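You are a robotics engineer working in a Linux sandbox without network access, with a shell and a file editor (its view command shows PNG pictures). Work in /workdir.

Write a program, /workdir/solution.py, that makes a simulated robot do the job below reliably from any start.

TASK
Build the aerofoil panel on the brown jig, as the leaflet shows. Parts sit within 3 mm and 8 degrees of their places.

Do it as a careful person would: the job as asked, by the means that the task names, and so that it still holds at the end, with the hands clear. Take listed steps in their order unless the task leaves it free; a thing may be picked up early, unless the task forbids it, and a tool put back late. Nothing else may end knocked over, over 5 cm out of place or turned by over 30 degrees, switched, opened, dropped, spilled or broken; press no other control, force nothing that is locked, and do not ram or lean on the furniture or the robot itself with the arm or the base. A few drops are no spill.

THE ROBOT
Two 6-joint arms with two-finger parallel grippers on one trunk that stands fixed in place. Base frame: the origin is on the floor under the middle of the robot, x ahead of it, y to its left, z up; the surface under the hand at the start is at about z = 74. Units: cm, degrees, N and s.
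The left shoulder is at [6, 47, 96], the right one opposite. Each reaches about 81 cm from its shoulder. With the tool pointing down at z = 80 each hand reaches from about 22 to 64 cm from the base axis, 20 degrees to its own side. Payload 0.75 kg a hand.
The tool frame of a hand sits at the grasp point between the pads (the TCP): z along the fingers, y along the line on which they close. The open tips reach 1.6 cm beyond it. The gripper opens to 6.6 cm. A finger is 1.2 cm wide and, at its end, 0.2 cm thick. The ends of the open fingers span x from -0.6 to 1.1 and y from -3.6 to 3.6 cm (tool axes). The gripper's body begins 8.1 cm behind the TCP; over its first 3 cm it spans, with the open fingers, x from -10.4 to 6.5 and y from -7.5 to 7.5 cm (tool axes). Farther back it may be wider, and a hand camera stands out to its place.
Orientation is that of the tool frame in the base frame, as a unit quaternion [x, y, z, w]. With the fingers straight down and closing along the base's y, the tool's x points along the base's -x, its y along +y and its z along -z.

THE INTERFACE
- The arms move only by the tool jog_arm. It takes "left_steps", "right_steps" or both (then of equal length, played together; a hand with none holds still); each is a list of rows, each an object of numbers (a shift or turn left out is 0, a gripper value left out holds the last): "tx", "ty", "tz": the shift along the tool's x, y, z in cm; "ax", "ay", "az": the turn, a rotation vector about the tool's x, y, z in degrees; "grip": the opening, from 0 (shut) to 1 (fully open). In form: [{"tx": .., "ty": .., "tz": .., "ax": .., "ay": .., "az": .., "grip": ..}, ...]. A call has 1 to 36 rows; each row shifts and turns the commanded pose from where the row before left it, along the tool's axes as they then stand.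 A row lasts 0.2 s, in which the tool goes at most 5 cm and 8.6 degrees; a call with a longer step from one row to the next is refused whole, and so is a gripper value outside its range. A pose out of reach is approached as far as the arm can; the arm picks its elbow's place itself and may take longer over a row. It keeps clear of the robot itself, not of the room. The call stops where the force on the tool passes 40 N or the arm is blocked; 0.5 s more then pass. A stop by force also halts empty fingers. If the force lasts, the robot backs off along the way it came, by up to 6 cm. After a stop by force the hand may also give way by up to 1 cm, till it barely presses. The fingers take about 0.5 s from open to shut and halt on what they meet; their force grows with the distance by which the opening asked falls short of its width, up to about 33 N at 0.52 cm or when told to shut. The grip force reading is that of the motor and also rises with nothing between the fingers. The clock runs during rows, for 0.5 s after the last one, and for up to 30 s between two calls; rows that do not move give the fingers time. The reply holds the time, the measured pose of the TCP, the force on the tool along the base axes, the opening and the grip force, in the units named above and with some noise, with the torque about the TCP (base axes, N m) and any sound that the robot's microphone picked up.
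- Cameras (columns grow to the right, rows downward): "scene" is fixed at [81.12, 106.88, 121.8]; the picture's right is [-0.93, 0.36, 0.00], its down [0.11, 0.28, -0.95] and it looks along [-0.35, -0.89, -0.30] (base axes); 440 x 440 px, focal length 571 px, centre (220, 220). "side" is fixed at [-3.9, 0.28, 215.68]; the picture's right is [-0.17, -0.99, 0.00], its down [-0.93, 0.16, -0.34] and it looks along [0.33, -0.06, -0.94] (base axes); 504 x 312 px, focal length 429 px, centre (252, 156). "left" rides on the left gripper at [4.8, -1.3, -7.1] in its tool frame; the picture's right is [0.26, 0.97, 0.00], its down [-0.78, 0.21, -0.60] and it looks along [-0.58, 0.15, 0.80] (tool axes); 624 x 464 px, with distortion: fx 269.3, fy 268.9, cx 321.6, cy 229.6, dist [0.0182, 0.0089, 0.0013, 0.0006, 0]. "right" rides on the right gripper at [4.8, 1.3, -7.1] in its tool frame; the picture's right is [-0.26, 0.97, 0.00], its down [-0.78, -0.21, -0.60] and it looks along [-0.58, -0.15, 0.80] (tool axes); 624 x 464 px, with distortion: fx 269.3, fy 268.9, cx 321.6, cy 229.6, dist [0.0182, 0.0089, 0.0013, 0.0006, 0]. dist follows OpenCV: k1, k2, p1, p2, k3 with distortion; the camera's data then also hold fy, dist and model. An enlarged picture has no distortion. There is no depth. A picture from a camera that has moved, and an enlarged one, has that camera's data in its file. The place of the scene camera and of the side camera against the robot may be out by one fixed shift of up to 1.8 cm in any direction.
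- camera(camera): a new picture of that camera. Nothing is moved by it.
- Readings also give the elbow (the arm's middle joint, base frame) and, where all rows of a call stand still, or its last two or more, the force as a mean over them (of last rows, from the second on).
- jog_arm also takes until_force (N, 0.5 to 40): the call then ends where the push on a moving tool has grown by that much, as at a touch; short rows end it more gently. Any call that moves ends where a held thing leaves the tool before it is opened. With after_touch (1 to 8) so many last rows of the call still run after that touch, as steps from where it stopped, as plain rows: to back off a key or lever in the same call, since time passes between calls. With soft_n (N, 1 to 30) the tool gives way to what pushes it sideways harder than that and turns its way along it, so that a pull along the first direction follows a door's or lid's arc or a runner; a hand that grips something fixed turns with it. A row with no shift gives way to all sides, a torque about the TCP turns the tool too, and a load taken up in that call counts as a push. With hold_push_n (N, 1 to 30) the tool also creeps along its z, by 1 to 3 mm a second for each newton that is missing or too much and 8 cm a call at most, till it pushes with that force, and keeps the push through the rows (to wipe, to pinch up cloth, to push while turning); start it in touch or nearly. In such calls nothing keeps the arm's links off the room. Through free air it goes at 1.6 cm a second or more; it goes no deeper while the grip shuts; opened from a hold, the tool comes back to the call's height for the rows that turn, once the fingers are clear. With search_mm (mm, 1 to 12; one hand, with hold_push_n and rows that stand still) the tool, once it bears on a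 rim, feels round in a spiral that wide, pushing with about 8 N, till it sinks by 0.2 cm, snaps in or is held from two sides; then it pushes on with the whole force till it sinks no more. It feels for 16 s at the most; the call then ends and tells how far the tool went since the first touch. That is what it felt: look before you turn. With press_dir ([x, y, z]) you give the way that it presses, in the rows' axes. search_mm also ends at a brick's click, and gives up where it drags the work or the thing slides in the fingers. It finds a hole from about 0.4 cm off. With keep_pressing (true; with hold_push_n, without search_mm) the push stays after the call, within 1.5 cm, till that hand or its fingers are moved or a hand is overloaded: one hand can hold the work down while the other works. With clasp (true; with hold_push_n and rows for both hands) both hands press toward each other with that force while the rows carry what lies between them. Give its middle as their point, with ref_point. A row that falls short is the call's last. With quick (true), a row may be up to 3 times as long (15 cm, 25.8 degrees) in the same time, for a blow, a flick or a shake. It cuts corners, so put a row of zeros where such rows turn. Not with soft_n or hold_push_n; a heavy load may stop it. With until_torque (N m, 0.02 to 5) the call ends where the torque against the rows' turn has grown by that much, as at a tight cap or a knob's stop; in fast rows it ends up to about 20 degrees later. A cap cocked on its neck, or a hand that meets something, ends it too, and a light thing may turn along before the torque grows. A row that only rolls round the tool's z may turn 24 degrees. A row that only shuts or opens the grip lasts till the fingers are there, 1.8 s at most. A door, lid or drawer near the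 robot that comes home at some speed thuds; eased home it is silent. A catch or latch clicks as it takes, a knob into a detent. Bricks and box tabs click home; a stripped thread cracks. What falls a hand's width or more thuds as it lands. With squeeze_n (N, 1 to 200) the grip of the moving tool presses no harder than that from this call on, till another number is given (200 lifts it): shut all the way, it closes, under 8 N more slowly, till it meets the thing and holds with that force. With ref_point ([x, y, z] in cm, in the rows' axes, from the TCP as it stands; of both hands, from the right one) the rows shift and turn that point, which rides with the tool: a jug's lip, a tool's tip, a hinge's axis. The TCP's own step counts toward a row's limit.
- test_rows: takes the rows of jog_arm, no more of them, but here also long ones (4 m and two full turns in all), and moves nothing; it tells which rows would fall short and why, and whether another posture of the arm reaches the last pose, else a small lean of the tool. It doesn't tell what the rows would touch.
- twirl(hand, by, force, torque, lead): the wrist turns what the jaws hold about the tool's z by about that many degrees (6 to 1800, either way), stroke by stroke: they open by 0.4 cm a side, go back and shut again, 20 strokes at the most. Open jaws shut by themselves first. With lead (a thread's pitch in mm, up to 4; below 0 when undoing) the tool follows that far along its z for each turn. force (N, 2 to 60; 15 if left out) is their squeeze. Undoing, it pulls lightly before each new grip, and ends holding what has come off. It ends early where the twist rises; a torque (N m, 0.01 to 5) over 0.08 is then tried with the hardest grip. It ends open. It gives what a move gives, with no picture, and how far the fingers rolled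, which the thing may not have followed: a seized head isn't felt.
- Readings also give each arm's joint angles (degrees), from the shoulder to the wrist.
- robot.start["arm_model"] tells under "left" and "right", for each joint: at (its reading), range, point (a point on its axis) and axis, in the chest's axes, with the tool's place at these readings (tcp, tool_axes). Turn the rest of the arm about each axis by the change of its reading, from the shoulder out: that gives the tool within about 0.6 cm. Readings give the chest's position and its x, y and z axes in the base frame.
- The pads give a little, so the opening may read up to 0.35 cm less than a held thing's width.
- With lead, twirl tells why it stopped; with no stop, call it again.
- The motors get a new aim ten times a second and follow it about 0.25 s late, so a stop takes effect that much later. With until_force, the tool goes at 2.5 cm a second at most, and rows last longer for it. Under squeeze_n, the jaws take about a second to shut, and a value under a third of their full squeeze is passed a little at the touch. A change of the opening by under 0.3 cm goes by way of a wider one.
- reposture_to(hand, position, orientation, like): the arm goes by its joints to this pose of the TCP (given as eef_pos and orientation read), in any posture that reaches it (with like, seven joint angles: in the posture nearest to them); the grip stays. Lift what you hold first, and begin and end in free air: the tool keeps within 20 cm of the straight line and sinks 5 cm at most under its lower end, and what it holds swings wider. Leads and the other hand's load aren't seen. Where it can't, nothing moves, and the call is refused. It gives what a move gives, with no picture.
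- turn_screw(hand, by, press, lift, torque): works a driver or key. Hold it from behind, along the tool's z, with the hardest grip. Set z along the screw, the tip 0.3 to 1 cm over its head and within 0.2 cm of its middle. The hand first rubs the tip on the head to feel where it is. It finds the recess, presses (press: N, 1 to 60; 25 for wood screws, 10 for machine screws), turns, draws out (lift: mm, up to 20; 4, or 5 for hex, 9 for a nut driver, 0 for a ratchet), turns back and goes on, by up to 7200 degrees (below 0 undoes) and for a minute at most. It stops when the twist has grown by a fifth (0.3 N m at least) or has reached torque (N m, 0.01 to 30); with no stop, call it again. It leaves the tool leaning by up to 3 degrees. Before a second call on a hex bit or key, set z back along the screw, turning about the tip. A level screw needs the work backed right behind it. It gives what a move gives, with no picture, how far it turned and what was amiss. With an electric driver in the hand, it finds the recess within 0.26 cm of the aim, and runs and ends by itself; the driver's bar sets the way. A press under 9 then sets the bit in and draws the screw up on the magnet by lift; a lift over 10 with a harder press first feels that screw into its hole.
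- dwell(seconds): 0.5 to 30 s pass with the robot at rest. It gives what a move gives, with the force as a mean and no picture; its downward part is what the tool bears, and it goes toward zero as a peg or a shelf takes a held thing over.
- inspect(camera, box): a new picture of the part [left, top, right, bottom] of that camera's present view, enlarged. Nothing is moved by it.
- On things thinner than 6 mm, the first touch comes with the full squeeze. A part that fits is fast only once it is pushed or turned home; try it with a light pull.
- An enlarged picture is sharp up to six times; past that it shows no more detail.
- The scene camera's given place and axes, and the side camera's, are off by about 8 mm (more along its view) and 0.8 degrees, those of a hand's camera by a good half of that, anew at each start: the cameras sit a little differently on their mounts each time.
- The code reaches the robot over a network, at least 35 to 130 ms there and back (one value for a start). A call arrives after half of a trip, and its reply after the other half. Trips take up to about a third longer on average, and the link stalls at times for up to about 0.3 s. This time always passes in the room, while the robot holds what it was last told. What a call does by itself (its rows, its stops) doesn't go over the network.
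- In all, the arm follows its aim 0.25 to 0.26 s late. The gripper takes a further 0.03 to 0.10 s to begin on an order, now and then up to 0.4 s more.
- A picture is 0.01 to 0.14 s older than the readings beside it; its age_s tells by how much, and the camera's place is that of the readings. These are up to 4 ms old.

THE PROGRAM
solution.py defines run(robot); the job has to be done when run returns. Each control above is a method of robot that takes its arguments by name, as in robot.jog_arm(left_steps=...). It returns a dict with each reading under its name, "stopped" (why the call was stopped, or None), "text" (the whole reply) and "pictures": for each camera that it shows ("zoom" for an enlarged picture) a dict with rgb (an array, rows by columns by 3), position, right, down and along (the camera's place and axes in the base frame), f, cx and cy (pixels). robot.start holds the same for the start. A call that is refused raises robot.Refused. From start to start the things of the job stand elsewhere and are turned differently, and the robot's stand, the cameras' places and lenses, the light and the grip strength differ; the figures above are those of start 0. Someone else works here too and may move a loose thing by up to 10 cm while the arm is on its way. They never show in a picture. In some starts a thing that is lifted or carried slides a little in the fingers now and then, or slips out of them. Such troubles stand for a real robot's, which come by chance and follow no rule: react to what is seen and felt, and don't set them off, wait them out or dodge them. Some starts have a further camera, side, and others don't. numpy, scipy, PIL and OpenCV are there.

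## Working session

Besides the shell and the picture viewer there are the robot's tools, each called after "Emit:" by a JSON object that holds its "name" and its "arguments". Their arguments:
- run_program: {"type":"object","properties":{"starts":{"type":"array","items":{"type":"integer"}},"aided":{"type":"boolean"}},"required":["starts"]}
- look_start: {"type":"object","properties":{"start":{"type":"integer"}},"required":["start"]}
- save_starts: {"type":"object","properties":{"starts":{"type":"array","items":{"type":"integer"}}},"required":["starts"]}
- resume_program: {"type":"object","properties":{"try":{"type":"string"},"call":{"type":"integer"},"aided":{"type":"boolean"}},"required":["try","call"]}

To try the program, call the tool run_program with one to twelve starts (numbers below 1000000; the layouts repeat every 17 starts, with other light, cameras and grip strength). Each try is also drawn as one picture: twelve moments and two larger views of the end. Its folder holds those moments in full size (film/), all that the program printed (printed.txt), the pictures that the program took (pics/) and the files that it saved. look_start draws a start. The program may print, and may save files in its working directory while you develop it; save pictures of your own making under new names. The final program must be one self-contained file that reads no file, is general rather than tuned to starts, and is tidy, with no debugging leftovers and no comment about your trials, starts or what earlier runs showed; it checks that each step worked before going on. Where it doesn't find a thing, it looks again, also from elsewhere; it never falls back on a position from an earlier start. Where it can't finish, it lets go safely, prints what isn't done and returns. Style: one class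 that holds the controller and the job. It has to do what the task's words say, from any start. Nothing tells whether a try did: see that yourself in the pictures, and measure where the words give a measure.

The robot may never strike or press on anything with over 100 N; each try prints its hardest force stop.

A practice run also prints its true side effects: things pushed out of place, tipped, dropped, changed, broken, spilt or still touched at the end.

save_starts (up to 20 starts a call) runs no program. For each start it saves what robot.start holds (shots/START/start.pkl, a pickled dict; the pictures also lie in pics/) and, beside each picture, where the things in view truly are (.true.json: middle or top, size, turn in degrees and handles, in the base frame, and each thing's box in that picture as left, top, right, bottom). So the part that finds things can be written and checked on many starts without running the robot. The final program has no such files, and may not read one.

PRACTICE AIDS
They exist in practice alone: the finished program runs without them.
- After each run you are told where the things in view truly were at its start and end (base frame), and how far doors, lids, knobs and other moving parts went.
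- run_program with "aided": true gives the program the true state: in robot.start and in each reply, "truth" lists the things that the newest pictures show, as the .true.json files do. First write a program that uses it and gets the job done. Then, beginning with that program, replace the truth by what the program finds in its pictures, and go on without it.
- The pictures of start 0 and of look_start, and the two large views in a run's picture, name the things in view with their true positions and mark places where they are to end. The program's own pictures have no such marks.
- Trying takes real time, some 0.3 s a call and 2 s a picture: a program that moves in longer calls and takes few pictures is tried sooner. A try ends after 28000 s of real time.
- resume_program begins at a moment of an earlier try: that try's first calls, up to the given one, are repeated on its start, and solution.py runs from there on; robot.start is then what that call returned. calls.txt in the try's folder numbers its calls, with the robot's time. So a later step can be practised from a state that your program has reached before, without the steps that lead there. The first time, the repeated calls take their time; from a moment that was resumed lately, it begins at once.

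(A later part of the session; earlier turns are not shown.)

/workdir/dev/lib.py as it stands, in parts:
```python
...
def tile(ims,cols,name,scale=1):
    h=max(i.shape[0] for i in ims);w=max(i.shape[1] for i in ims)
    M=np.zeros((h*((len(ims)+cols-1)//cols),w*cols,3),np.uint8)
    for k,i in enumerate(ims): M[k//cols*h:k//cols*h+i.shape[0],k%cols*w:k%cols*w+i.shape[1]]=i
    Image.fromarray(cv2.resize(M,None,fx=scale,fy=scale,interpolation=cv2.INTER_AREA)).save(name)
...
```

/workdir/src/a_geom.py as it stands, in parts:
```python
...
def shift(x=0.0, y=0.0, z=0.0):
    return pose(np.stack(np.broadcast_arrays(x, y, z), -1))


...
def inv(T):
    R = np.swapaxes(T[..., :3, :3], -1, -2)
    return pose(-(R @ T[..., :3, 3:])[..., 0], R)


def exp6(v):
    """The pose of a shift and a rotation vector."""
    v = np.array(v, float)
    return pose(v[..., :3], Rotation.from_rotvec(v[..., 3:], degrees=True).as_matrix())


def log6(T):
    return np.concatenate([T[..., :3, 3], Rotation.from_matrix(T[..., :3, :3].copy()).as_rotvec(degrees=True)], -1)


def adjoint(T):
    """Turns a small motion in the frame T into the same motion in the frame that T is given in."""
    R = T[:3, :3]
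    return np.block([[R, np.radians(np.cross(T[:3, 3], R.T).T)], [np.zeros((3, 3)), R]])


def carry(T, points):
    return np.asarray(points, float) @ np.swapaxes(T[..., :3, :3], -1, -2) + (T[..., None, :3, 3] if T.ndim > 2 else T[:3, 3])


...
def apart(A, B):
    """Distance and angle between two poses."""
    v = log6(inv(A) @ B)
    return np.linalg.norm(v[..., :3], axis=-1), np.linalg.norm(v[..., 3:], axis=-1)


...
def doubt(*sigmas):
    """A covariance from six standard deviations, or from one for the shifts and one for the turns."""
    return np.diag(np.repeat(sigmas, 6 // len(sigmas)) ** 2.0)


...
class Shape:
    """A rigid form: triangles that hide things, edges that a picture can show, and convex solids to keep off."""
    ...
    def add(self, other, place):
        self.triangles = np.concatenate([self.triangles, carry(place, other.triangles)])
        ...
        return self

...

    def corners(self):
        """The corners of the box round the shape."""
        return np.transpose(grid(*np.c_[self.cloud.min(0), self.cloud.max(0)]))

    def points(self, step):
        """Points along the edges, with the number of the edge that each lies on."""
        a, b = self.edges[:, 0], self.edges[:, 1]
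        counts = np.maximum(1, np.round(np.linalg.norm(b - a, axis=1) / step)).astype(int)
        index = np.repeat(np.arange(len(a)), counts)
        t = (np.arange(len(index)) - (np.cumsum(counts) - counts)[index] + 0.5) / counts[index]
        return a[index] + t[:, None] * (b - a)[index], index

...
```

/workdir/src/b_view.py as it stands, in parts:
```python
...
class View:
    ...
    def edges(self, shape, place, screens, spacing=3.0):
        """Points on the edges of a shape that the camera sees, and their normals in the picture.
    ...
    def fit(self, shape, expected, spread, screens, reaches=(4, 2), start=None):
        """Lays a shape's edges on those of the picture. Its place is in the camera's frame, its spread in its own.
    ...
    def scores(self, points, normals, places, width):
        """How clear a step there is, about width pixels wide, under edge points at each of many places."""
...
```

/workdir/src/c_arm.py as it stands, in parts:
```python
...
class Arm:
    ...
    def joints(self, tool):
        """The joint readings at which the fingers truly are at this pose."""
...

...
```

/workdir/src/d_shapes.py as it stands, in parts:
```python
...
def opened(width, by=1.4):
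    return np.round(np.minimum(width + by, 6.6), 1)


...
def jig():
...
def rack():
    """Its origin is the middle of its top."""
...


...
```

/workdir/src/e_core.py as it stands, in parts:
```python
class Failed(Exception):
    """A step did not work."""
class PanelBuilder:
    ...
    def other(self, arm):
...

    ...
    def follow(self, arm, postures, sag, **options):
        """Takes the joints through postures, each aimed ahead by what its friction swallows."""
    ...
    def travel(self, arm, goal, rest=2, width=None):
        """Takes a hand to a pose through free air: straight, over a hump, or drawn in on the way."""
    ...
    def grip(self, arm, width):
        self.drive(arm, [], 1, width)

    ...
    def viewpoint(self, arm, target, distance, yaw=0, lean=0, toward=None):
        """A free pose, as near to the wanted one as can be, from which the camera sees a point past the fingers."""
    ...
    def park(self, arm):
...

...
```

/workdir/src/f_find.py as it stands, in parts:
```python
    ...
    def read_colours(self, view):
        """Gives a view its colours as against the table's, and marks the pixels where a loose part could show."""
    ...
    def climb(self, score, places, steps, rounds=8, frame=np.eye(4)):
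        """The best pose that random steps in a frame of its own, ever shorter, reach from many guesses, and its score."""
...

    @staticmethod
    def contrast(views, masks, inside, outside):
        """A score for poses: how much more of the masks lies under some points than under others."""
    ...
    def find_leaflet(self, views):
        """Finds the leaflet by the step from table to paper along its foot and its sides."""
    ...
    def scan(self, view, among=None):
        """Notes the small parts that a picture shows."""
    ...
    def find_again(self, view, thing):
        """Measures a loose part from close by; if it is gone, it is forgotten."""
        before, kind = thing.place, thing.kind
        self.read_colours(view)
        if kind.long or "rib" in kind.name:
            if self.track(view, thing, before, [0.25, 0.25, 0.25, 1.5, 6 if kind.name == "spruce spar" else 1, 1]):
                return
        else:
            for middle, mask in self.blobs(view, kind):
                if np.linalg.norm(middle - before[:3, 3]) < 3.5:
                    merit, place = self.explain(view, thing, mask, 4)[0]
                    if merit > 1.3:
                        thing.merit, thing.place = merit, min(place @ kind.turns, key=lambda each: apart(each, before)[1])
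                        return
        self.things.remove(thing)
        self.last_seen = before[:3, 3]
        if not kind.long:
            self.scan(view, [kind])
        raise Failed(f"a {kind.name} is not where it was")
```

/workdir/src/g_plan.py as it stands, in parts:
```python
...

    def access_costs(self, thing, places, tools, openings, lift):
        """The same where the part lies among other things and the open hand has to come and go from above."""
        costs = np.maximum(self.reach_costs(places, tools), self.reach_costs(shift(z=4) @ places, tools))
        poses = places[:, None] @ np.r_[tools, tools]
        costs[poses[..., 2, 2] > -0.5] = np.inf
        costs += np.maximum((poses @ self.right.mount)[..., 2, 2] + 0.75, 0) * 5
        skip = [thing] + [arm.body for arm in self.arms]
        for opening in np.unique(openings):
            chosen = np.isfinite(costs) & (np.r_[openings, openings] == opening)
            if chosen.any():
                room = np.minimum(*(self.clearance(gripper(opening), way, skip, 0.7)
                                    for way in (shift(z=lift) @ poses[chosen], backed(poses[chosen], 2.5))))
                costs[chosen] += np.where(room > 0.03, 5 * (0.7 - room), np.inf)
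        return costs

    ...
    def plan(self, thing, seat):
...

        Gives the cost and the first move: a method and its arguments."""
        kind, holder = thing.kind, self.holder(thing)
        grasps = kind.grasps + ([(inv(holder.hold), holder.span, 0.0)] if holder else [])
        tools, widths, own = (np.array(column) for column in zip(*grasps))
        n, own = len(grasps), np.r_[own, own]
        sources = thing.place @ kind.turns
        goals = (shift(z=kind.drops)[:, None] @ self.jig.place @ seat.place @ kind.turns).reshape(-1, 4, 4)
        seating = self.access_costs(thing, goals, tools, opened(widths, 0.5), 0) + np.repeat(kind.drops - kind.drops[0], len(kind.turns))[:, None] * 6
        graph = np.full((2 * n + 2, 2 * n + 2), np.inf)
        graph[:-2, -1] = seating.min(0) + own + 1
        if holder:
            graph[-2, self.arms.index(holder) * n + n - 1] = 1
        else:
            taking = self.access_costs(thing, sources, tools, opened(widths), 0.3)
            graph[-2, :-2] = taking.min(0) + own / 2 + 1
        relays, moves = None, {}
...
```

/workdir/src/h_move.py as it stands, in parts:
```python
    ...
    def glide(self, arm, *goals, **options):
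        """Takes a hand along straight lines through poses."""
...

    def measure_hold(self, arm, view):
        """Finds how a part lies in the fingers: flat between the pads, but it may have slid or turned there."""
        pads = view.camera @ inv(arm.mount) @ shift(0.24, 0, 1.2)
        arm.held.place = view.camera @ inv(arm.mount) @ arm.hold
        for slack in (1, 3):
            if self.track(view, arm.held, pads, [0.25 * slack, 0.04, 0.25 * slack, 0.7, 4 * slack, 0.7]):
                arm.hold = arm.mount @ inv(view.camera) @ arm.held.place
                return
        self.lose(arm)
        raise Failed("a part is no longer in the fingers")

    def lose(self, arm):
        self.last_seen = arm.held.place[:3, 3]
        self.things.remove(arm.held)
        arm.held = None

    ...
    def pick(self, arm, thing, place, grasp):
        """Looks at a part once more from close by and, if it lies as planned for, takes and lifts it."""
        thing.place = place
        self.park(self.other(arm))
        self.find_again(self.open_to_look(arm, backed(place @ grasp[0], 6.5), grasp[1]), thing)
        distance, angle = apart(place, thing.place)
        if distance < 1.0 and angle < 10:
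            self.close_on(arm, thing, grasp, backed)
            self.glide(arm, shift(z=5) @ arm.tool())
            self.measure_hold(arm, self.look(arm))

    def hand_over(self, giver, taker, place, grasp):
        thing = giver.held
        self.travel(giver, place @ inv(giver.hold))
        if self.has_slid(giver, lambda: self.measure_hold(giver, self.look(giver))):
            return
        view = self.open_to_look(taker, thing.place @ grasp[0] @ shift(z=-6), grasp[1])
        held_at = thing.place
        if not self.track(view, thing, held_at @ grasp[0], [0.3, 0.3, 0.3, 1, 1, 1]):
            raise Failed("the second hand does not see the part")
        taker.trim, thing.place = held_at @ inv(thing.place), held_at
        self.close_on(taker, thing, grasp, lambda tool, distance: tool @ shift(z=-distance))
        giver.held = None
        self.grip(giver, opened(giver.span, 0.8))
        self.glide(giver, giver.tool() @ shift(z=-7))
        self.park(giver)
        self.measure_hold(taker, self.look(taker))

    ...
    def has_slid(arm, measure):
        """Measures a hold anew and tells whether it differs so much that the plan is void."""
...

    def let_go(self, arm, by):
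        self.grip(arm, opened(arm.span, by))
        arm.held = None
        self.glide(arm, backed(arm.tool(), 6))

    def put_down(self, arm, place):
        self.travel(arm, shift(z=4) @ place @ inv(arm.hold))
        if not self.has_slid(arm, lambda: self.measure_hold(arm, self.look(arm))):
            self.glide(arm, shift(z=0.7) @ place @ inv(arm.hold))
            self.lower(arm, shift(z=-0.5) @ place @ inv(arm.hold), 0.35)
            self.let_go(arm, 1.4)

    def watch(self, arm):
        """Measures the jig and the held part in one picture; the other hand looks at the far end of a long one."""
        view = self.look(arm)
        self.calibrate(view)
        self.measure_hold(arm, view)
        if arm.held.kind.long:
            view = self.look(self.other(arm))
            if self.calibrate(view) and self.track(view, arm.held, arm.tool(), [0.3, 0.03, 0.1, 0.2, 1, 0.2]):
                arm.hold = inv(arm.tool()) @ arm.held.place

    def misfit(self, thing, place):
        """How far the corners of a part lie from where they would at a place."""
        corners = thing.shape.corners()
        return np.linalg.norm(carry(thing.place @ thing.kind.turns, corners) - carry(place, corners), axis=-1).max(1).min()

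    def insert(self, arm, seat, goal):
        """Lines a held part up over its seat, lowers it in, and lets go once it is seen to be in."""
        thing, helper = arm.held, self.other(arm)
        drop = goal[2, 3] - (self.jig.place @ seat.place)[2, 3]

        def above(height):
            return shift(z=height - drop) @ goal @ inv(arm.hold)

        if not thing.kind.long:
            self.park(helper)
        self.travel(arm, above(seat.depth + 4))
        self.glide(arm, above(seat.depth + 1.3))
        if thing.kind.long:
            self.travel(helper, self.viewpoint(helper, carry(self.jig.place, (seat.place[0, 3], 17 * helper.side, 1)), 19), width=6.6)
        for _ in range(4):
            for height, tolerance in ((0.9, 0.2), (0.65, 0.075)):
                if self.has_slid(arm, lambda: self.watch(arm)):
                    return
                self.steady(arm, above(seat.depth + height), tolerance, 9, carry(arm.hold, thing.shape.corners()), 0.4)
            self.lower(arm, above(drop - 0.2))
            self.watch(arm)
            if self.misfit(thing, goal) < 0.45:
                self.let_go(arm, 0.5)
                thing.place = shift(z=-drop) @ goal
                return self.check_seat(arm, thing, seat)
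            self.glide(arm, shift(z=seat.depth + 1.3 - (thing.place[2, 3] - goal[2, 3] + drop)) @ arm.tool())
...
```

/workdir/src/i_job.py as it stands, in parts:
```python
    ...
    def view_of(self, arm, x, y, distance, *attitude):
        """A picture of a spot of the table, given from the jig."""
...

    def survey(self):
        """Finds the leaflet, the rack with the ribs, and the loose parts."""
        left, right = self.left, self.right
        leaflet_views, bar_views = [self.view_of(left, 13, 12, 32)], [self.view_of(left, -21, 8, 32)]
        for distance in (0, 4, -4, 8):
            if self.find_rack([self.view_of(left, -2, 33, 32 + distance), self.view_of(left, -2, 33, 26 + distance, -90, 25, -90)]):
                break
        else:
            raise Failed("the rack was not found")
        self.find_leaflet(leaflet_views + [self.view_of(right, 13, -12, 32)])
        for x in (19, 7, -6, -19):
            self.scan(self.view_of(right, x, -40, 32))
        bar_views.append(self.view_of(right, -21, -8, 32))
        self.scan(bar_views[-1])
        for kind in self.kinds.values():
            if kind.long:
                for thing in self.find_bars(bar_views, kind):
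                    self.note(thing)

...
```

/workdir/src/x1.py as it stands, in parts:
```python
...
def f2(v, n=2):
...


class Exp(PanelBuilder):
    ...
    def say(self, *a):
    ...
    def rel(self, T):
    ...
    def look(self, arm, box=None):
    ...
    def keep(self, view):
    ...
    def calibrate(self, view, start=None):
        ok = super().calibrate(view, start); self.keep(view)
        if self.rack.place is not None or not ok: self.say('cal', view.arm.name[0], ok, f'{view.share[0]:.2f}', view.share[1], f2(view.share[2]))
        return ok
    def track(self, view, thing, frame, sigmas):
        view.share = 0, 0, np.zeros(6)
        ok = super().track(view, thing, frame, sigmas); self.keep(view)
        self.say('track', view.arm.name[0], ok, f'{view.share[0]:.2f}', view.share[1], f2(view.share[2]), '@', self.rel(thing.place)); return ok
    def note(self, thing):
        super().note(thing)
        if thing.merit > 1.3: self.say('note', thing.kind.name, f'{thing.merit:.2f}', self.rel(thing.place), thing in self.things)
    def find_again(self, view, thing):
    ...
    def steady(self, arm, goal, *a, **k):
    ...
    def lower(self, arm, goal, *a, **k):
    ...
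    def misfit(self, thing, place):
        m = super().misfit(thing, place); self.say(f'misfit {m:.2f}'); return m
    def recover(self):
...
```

View /workdir/tmp/m.png

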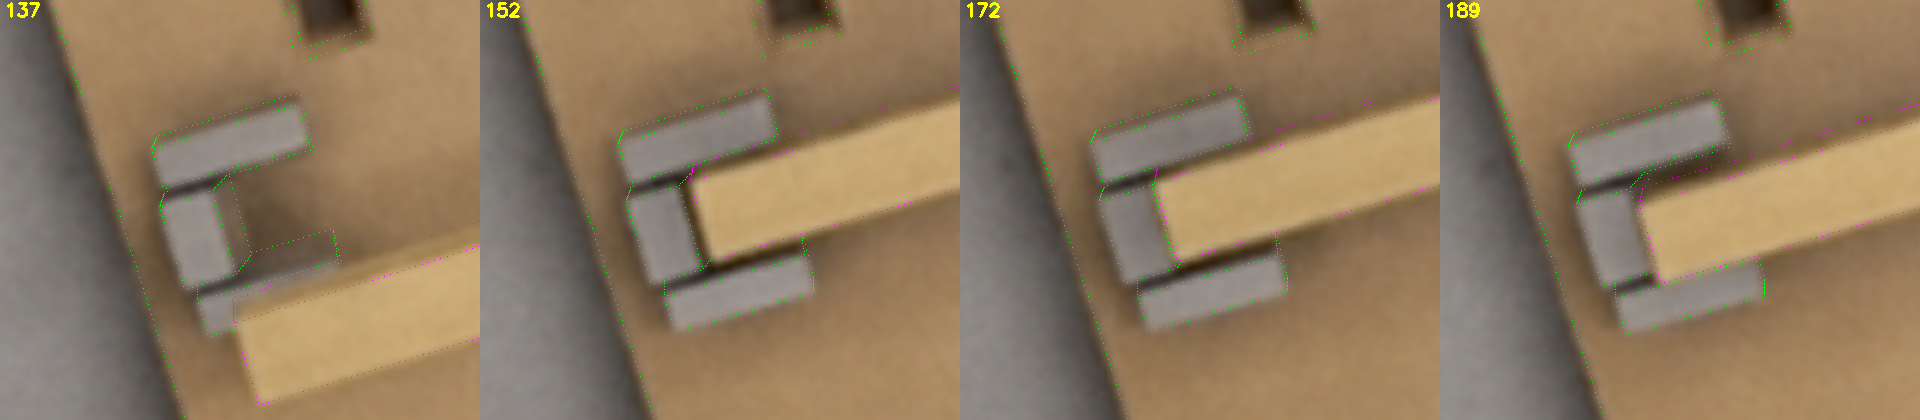

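```bash
cd /workdir; python - <<'E'
s=open('src/f_find.py').read()
a=s.index('    def track(self'); b=s.index('    @staticmethod\n    def contrast')
s=s[:a]+'''    def track(self, views, thing, frame, sigmas):
        """Finds a thing near its known place, from which it may be off by so much in a frame. Tells whether it is there."""
        expected, frame = thing.place, inv(thing.place) @ frame
        sights = [(view, inv(view.camera), self.screens(view, thing)) for view in views]
        outlines = [view.edges(thing.shape, to_camera @ expected, screens, 6) for view, to_camera, screens in sights]
        if min(len(points) for points, _ in outlines) < 6:
            return False

        def score(places):
            off = log6(inv(expected @ frame) @ places @ frame) / sigmas
            return np.mean([view.scores(*outline, inv(view.camera) @ places, 1.5)
                            for view, outline in zip(views, outlines)], 0) - 0.004 * (off ** 2).sum(1)

        def fitted(start):
            place, spread, shares = expected, adjoint(frame) @ doubt(*sigmas) @ adjoint(frame).T, []
            for view, to_camera, screens in sights:
                place, spread, share, _ = view.fit(thing.shape, to_camera @ place, spread, screens, (4, 3, 2), to_camera @ start)
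                place = start = view.camera @ place
                shares.append(share)
            return np.mean(shares), place

        guesses = expected @ frame @ exp6(self.random.normal(size=(1500, 6)) * sigmas * 1.3) @ inv(frame)
        near, far = fitted(expected), fitted(self.climb(score, guesses, np.array(sigmas) / 2, 3, frame)[0])
        share, place = far if far[0] > near[0] + 0.02 else near
        views[0].share = share, len(outlines[0][0]), log6(inv(expected @ frame) @ place @ frame)
        if share > 0.5:
            thing.place = place
        return share > 0.5

'''+s[b:]
s=s.replace("self.track(view, thing, before,","self.track([view], thing, before,")
open('src/f_find.py','w').write(s)

s=open('src/h_move.py').read()
a=s.index('    def measure_hold'); b=s.index('    def lose')
s=s[:a]+'''    def measure_hold(self, arm, views=None):
        """Finds how a part lies in the fingers: flat between the pads, but it may have slid or turned there."""
        views = views or [self.look(arm)]
        for slack in (1, 3):
            if self.track(views, arm.held, arm.tool() @ shift(0.24, 0, 1.2), [0.25 * slack, 0.04, 0.25 * slack, 0.7, 4 * slack, 0.7]):
                before, arm.hold = arm.hold, inv(arm.tool()) @ arm.held.place
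                distance, angle = apart(inv(before) @ shift(z=1.2), inv(arm.hold) @ shift(z=1.2))
                return distance < 0.45 and angle < 7
        self.lose(arm)
        raise Failed("a part is no longer in the fingers")

'''+s[b:]
s=s.replace('but it may have slid or turned there."""','but it may have slid or turned there.\n\n        Tells whether it lies much as before, so that the plan still holds."""')
s=s.replace("self.measure_hold(arm, self.look(arm))\n\n    def hand_over","self.measure_hold(arm)\n\n    def hand_over")
s=s.replace("if self.has_slid(giver, lambda: self.measure_hold(giver, self.look(giver))):","if not self.measure_hold(giver):")
s=s.replace("self.track(view, thing, held_at","self.track([view], thing, held_at")
s=s.replace("self.measure_hold(taker, self.look(taker))","self.measure_hold(taker)")
a=s.index('    @staticmethod\n    def has_slid'); b=s.index('    def let_go')
s=s[:a]+s[b:]
s=s.replace("if not self.has_slid(arm, lambda: self.measure_hold(arm, self.look(arm))):","if self.measure_hold(arm):")
a=s.index('    def watch')
s=s[:a]+'''    def watch(self, arm):
        """Measures the jig and the hold in one picture; the other hand looks at the end of a long part."""
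        views = [self.look(each) for each in ([self.other(arm), arm] if arm.held.kind.long else [arm])]
        for view in views:
            self.calibrate(view)
        return self.measure_hold(arm, views)

    def misfit(self, thing, place):
        """How far the ends of a part lie beside, and how far above, where they would at a place."""
        ends = thing.shape.ends()
        misses = min(carry(thing.place @ thing.kind.turns, ends) - carry(place, ends), key=lambda each: abs(each).sum())
        return np.linalg.norm(misses[:, :2], axis=1).max(), misses[:, 2].max()

    def rub(self, arm, size):
        """Moves a hand's aim to and fro, along the span and across it, while it bears on something."""
        tool, load = arm.tool(), arm.aim - arm.slack - arm.q
        moves = [shift(y=size), shift(y=-size), shift(0.6 * size, 0.6 * size), shift(-0.6 * size, -0.6 * size),
                 shift(-0.6 * size, 0.4 * size), shift(0.6 * size, -0.4 * size), shift()]
        self.follow(arm, np.repeat(arm.joints(np.array(moves) @ tool), 3, 0), load)

    def insert(self, arm, seat, goal):
        """Lines a held part up over its seat, lowers it in, and lets go once it is seen to be in."""
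        thing, helper = arm.held, self.other(arm)
        drop = goal[2, 3] - (self.jig.place @ seat.place)[2, 3]

        def above(height):
            return shift(z=height - drop) @ goal @ inv(arm.hold)

        if not thing.kind.long:
            self.park(helper)
        self.travel(arm, above(seat.depth + 4))
        self.glide(arm, above(seat.depth + 1.3))
        if thing.kind.long:
            self.travel(helper, self.viewpoint(helper, carry(self.jig.place, (seat.place[0, 3], 17 * helper.side, 1)), 19), width=6.6)
        for _ in range(3):
            for height, tolerance in ((0.9, 0.2), (0.65, 0.075)):
                if not self.watch(arm):
                    return
                self.steady(arm, above(seat.depth + height), tolerance, 9, carry(arm.hold, thing.shape.ends()), 0.4)
            for size in (0, 0.3, 0.5):
                if size:
                    self.rub(arm, size)
                self.lower(arm, above(drop - 0.15))
                self.watch(arm)
                beside, over = self.misfit(thing, goal)
                if beside < 0.3 and over < 0.6 * (seat.depth - drop):
                    self.let_go(arm, 0.5)
                    thing.place = shift(z=-drop) @ goal
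                    return self.check_seat(arm, thing, seat)
            self.glide(arm, shift(z=seat.depth + 1.3 - (thing.place[2, 3] - goal[2, 3] + drop)) @ arm.tool())
        raise Failed(f"the {seat.name} does not go in")

    def check_seat(self, arm, thing, seat):
        place = thing.place
        self.grip(arm, 6.6)
        views = [self.look(each) for each in ([self.other(arm), arm] if thing.kind.long else [arm])]
        for view in views:
            self.calibrate(view)
        if self.track(views, thing, place, [0.15, 0.15, 0.25, 1, 1.5, 0.7]) and max(self.misfit(thing, place)) < 0.3:
            thing.seat, thing.place = seat, place
            if "rib" in seat.name:
                self.reference = Shape().add(self.reference, np.eye(4)).add(thing.shape, seat.place)
'''
open('src/h_move.py','w').write(s)

s=open('src/a_geom.py').read()
a=s.index('    def corners(self'); b=s.index('    def points(self')
s=s[:a]+'''    def ends(self):
        """Points on the axes of the shape, near its ends."""
        low, high = self.solids[0][0].min(0), self.solids[0][0].max(0)
        return (low + high) / 2 + np.r_[np.eye(3)[:2], -np.eye(3)[:2]] * np.maximum((high - low) / 2 - 0.4, 0)

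'''+s[b:]
open('src/a_geom.py','w').write(s)

s=open('src/g_plan.py').read()
s=s.replace("def access_costs(self, thing, places, tools, openings, lift):","def access_costs(self, thing, places, tools, openings, lift, leeway=0.0):")
s=s.replace('''                costs[chosen] += np.where(room > 0.03, 5 * (0.7 - room), np.inf)''','''                room += np.broadcast_to(leeway, costs.shape)[chosen]
                costs[chosen] += np.where(room > 0.03, 5 * np.maximum(0.7 - room, 0), np.inf)''')
s=s.replace('''        seating = self.access_costs(thing, goals, tools, opened(widths, 0.5), 0) + np''','''        leeway = np.tile(0.25 * (np.arange(n) >= len(kind.grasps)), 2)
        seating = self.access_costs(thing, goals, tools, opened(widths, 0.5), 0, leeway) + np''')
open('src/g_plan.py','w').write(s)

s=open('src/i_job.py').read()
s=s.replace("self.measure_hold(arm, self.look(arm))","self.measure_hold(arm)")
s=s.replace('''        self.find_leaflet(leaflet_views + [self.view_of(right, 13, -12, 32)])
''','''        leaflet_views.append(self.view_of(right, 13, -12, 32))
        self.find_leaflet(leaflet_views)
        for view in leaflet_views:
            self.read_colours(view)
            self.scan(view)
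''')
open('src/i_job.py','w').write(s)

s=open('src/x1.py').read()
a=s.index('    def track('); b=s.index('    def note(')
s=s[:a]+'''    def track(self, views, thing, frame, sigmas):
        view = views[0]; view.share = 0, 0, np.zeros(6)
        ok = super().track(views, thing, frame, sigmas)
        for v in views: self.keep(v)
        self.say('track', view.arm.name[0], 'ok' if ok else 'FAILED', f'{view.share[0]:.2f}', view.share[1], f2(view.share[2][:3]) + f2(view.share[2][3:], 1), '@', self.rel(thing.place)); return ok
    def rub(self, arm, size):
        T = arm.tool(); super().rub(arm, size); self.say('rub', size, f2(arm.tool()[:3, 3] - T[:3, 3]))
'''+s[b:]
s=s.replace("self.say(f'misfit {m:.2f}')","self.say('misfit', f2(m))")
s=s.replace("if self.rack.place is not None or not ok: self.say(","if not ok or (self.rack.place is not None and (view.share[0] < .6 or abs(view.share[2][:3]).max() > .12)): self.say(")
s=s.replace("if thing.merit > 1.3: self.say","if thing in self.things: self.say")
open('src/x1.py','w').write(s)
E
./dv.sh '[0,1,2,8]'
```

```text
(no output)
```

Emit:
{"name": "run_program", "arguments": {"starts": [0]}}

```text
start 0: the program ran to its end; ended at 339 s after 207 calls; force stops 0; side effects: none; picture: runs/020_start0/film.png
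truly, at the start (base frame, cm): plywood rib middle [48.0, 34.1, 76.3], turned -90.0 degrees; plywood rib middle [48.0, 31.5, 76.3], turned -90.0 degrees; end rib middle [48.0, 28.9, 76.3], turned -90.0 degrees; plywood rib middle [48.0, 26.3, 76.3], turned -90.0 degrees; plywood rib middle [48.0, 23.7, 76.3], turned -90.0 degrees; plywood rib middle [48.0, 21.1, 76.3], turned -90.0 degrees; end rib middle [48.0, 18.5, 76.3], turned -90.0 degrees; plywood rib middle [48.0, 15.9, 76.3], turned -90.0 degrees; spruce spar middle [26.0, -8.5, 74.4], turned -88.0 degrees; spruce spar middle [35.1, -8.0, 75.6], turned -90.0 degrees; carbon tube middle [32.2, -8.0, 75.6], turned -90.0 degrees; foam nose block middle [58.3, -56.4, 75.3], turned -106.0 degrees; foam nose block middle [71.0, -41.4, 75.3], turned 154.0 degrees; foam nose block middle [33.4, -57.6, 75.3], turned 123.0 degrees; foam nose block middle [57.2, -36.3, 75.3], turned 99.0 degrees; foam nose block middle [42.7, -57.1, 75.3], turned 92.0 degrees
truly, at the end (base frame, cm): plywood rib middle [48.0, 34.1, 76.3], turned -90.0 degrees; plywood rib middle [48.0, 31.5, 76.3], turned -90.0 degrees; end rib middle [49.5, 8.2, 76.5], turned -90.0 degrees; plywood rib middle [48.0, 26.3, 76.3], turned -90.0 degrees; plywood rib middle [48.0, 23.7, 76.3], turned -90.0 degrees; plywood rib middle [48.0, 21.1, 76.3], turned -90.0 degrees; end rib middle [49.5, -24.2, 76.5], turned -90.0 degrees; plywood rib middle [49.5, -19.5, 76.5], turned -90.0 degrees; spruce spar middle [26.0, -8.5, 74.4], turned -88.0 degrees; spruce spar middle [46.0, -7.9, 76.2], turned 90.0 degrees; carbon tube middle [32.2, -8.0, 75.6], turned -90.0 degrees; foam nose block middle [58.3, -56.4, 75.3], turned -106.0 degrees; foam nose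 block middle [71.0, -41.4, 75.3], turned 154.0 degrees; foam nose block middle [33.4, -57.6, 75.3], turned 123.0 degrees; foam nose block middle [57.2, -36.3, 75.3], turned 99.0 degrees; foam nose block middle [42.7, -57.1, 75.3], turned 92.0 degrees
jig [49.8 -7.9]  0:35 1:42 2:41 8:32 cpu 18
```

```bash
cd /workdir; grep -v " note \|again" runs/020_start0/trace.txt | cut -c1-260 | head -100
```

```text
  56  === 0 spruce spar 0.0
  56  PICK right tip[.0 4.6 -.3] z[.0 .0 -1.0] cam[-.0 1.0 .0]
  58   track r ok 1.00 148 [-.24 -.01 .16][.6 4.4 .4] @ [-14.25 .05 -.53][-.9 2.3 .0]
  59   steady 0 [-.06 -.06 .19] [-.1 .1 -.4]
  64   steady 4 [.08 .16 .16] [.2 -.2 -.1]
  65   grip r 0 -> 0.68 32.7
  67   track r ok 0.99 43 [.00 -.04 -.09][-.2 1.0 .1] @ [-14.40 -.11 4.33][-.2 2.1 .1]
  67  INSERT right 
  72   track l ok 0.85 85 [-.15 .02 -.06][1.3 .2 .0] @ [-3.37 .21 2.54][-2.2 -.0 179.9]
  73   steady 1 [-.13 .10 .06] [-.0 -.0 -.1]
  75   track l ok 0.88 85 [.01 .01 -.06][.5 .1 -.0] @ [-3.37 .10 2.06][-.7 .2 179.9]
  76   steady 1 [-.02 .05 -.02] [-.2 -.2 -.1]
  84   lower [-.01 -.02 .94 s-0.2] [.14 -.06 .77 s0.0] [.18 -.05 .49 s0.2] [.00 -.03 .06 s0.2] [.03 .01 .06 s0.3] [.04 .03 .07 s0.5] [.04 .05 .05 s0.6] [.04 .05 .06 s0.7]
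  86   track l ok 0.88 87 [-.01 -.00 -.03][-.3 .6 .3] @ [-3.28 .06 .32][.2 1.0 179.9]
  86   misfit [.07 .11]
  87   grip r 1.3 -> 1.28 0.0
  89   grip r 6.6 -> 6.6 0.0
  91   track l ok 0.98 88 [-.02 -.06 -.26][.2 7.1 .0] @ [-3.26 .06 .14][11.2 -.4 -179.6]
  91   misfit [.06 -.19]
  91  === 1 end rib -16.2
  91  PICK left tip[-6.8 .0 1.2] z[.7 .0 -.7] cam[.7 .0 .7]
  95   track l ok 0.93 132 [-.06 -.12 .09][-2.2 .6 .1] @ [-1.61 26.39 -.17][-2.0 .6 .0]
  97   steady 1 [-.10 -.07 -.29] [-.0 .1 -.3]
  99   steady 1 [.00 .01 .07] [-.3 -.1 .1]
 100   grip l 0 -> 0.48 33.1
 102   track l ok 0.89 118 [-.07 -.00 .10][.1 .6 -.2] @ [-1.47 26.60 4.94][-2.4 -.3 .9]
 102  HAND_OVER left tip[-.1 .0 1.2] z[-.3 .0 -1.0] cam[-1.0 .0 .3]
 104   track l ok 0.81 116 [-.02 .01 .05][.2 .4 .2] @ [-12.08 .02 20.03][1.9 -19.4 -22.6]
 106   track r ok 0.69 190 [.00 -.05 .24][-.3 .6 .1] @ [-12.11 -.03 19.83][2.3 -18.9 -22.7]
 107   steady 0 [.03 -.18 .25] [.4 -.2 -.5]
 110   steady 2 [.04 .09 -.01] [-.0 -.1 .3]
 111   grip r 0 -> 0.48 33.4
 112   grip l 1.4 -> 1.39 0.2
 115   track r ok 0.86 103 [.02 -.01 .02][-.0 2.3 .3] @ [-12.22 .06 20.15][2.3 -17.4 -22.4]
 115  INSERT right 
 118   track r ok 0.77 93 [.00 -.00 -.00][-.0 .6 .1] @ [-.17 -15.91 2.61][.2 .5 -.3]
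 119   steady 1 [-.04 .15 -.03] [.1 .0 .2]
 120   track r ok 0.79 92 [-.00 -.00 .02][-.1 -.2 -.0] @ [-.06 -16.07 1.94][.1 -.2 .3]
 122   steady 2 [-.00 .00 -.24] [.1 -.0 .1]
 128   lower [-.01 -.13 1.47 s-0.0] [.07 .05 1.21 s0.2] [-.07 -.00 .96 s0.3] [-.07 -.00 .44 s0.2] [-.04 -.02 .10 s0.2] [-.00 .00 -.03 s0.3]
 129   track r ok 0.70 83 [.00 -.01 -.02][.1 1.4 .1] @ [-.04 -16.20 -.12][-.0 1.5 -.3]
 129   misfit [.04 .09]
 130   grip r 1.1 -> 1.08 0.0
 132   grip r 6.6 -> 6.6 0.1
 133   track r ok 0.66 183 [.03 -.01 -.11][-.3 -.1 .0] @ [.03 -16.21 -.11][-.3 -.1 .0]
 133   misfit [.03 -.09]
 133  === 2 plywood rib -11.5
 133  PICK left tip[-6.8 .0 1.2] z[.7 .0 -.7] cam[.7 .0 .7]
 136   track l ok 0.93 158 [-.05 -.01 .09][-2.8 .8 .1] @ [-1.60 23.91 -.19][-2.6 .8 .0]
 137   steady 0 [-.13 -.16 .26] [.5 .0 -.4]
 139   steady 1 [.02 .07 .11] [-.3 -.1 .2]
 140   grip l 0 -> 0.29 33.3
 142   track l ok 0.90 136 [-.06 .01 .19][.9 1.1 -.2] @ [-1.55 23.97 4.85][-2.7 -.6 .9]
 142  HAND_OVER left tip[-.1 .0 1.2] z[-.3 .0 -1.0] cam[-1.0 .0 .3]
 144   track l ok 0.90 135 [-.00 .00 .06][.0 .2 -.0] @ [-9.42 7.54 24.66][36.1 -36.6 2.2]
 146   track r ok 0.87 195 [.13 .01 .18][3.0 -.4 .3] @ [-9.45 7.50 24.42][33.2 -37.1 1.6]
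 148   steady 1 [.07 .01 .07] [.3 .1 -.3]
 151   steady 2 [.05 .04 .08] [-.0 -.4 .1]
 152   grip r 0 -> 0.29 33.1
 153   grip l 1.2 -> 1.19 0.0
 157   track r ok 0.92 107 [.01 -.02 -.05][-.4 2.6 .2] @ [-9.47 7.45 24.45][36.2 -33.8 2.8]
 157  INSERT right 
 160   track r ok 0.88 97 [.01 .00 -.02][.1 1.1 .1] @ [-.18 -11.24 2.51][.3 1.2 -.3]
 161   steady 1 [-.14 .05 -.22] [-.3 .3 .2]
 162   track r ok 0.92 97 [.00 -.00 .03][-.1 .3 .1] @ [-.18 -11.47 1.77][-.3 .6 .2]
 163   steady 1 [-.03 .01 -.05] [-.3 .2 .3]
 169   lower [-.02 .08 1.48 s-0.1] [.08 .12 1.34 s0.2] [.15 .09 1.26 s0.5] [-.05 -.08 .65 s0.3] [-.06 -.06 .06 s0.1] [-.01 -.03 .00 s0.2]
 170   track r ok 0.92 86 [-.00 .01 -.11][-.2 1.4 -.0] @ [-.03 -11.50 -.04][.0 1.4 -.0]
 170   misfit [.01 .15]
 171   grip r 0.9 -> 0.97 0.0
 173   grip r 6.6 -> 6.6 0.1
 174   track r ok 0.85 180 [.02 -.00 -.12][1.3 -.3 .0] @ [.02 -11.50 -.12][1.3 -.3 .0]
 174   misfit [.04 -.08]
 174  === 8 end rib 16.2
 174  PICK left tip[-.1 .0 1.2] z[.3 .0 -1.0] cam[1.0 .0 .3]
 177   track l ok 0.89 161 [-.01 -.07 -.02][-2.1 -.2 .4] @ [-1.55 36.84 -.25][-1.9 -.2 .3]
 178   steady 0 [-.13 .08 .12] [.1 .3 -.3]
 181   steady 2 [-.01 .01 -.02] [-.1 -.1 -.1]
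 182   grip l 0 -> 0.48 32.9
 184   track l ok 0.92 106 [.02 -.00 -.04][-.4 .5 -.1] @ [-1.51 37.11 4.90][-1.9 -.8 .9]
 184  INSERT left 
 187   track l ok 0.87 107 [-.02 .01 .10][.2 .4 -.1] @ [.25 16.31 2.48][.0 -.3 .0]
 189   steady 2 [-.10 .12 -.14] [.4 .4 .1]
 190   track l ok 0.85 104 [.01 -.01 -.06][-.2 -.2 -.1] @ [-.15 16.30 1.90][.2 .7 .1]
 191   steady 1 [.00 .01 -.12] [-.2 -.1 -.2]
 195   lower [-.02 -.01 1.62 s0.3] [.03 .03 1.19 s0.3] [.06 -.10 .99 s0.4] [.05 -.06 .85 s0.7]
 196   track l ok 0.86 106 [.01 -.00 -.03][.3 .5 -.1] @ [.04 16.13 .75][-.0 -.7 .3]
 196   misfit [.11 .84]
 197   rub 0.3 [-.07 .01 -.61]
 201   lower [-.06 -.06 .31 s0.2] [-.02 -.11 .13 s0.4] [-.02 -.08 .13 s0.5] [-.02 -.07 .08 s0.7]
 202   track l ok 0.89 104 [.00 .00 -.00][-.1 .5 -.0] @ [.02 16.13 -.06][-.3 -.4 .2]
 202   misfit [.09 .00]
 203   grip l 1.1 -> 1.08 0.1
 205   grip l 6.6 -> 6.6 0.1
 206   track l ok 0.80 176 [-.01 -.02 -.03][-.3 -.5 .3] @ [-.01 16.18 -.03][-.3 -.5 .3]
 206   misfit [.06 .05]
```

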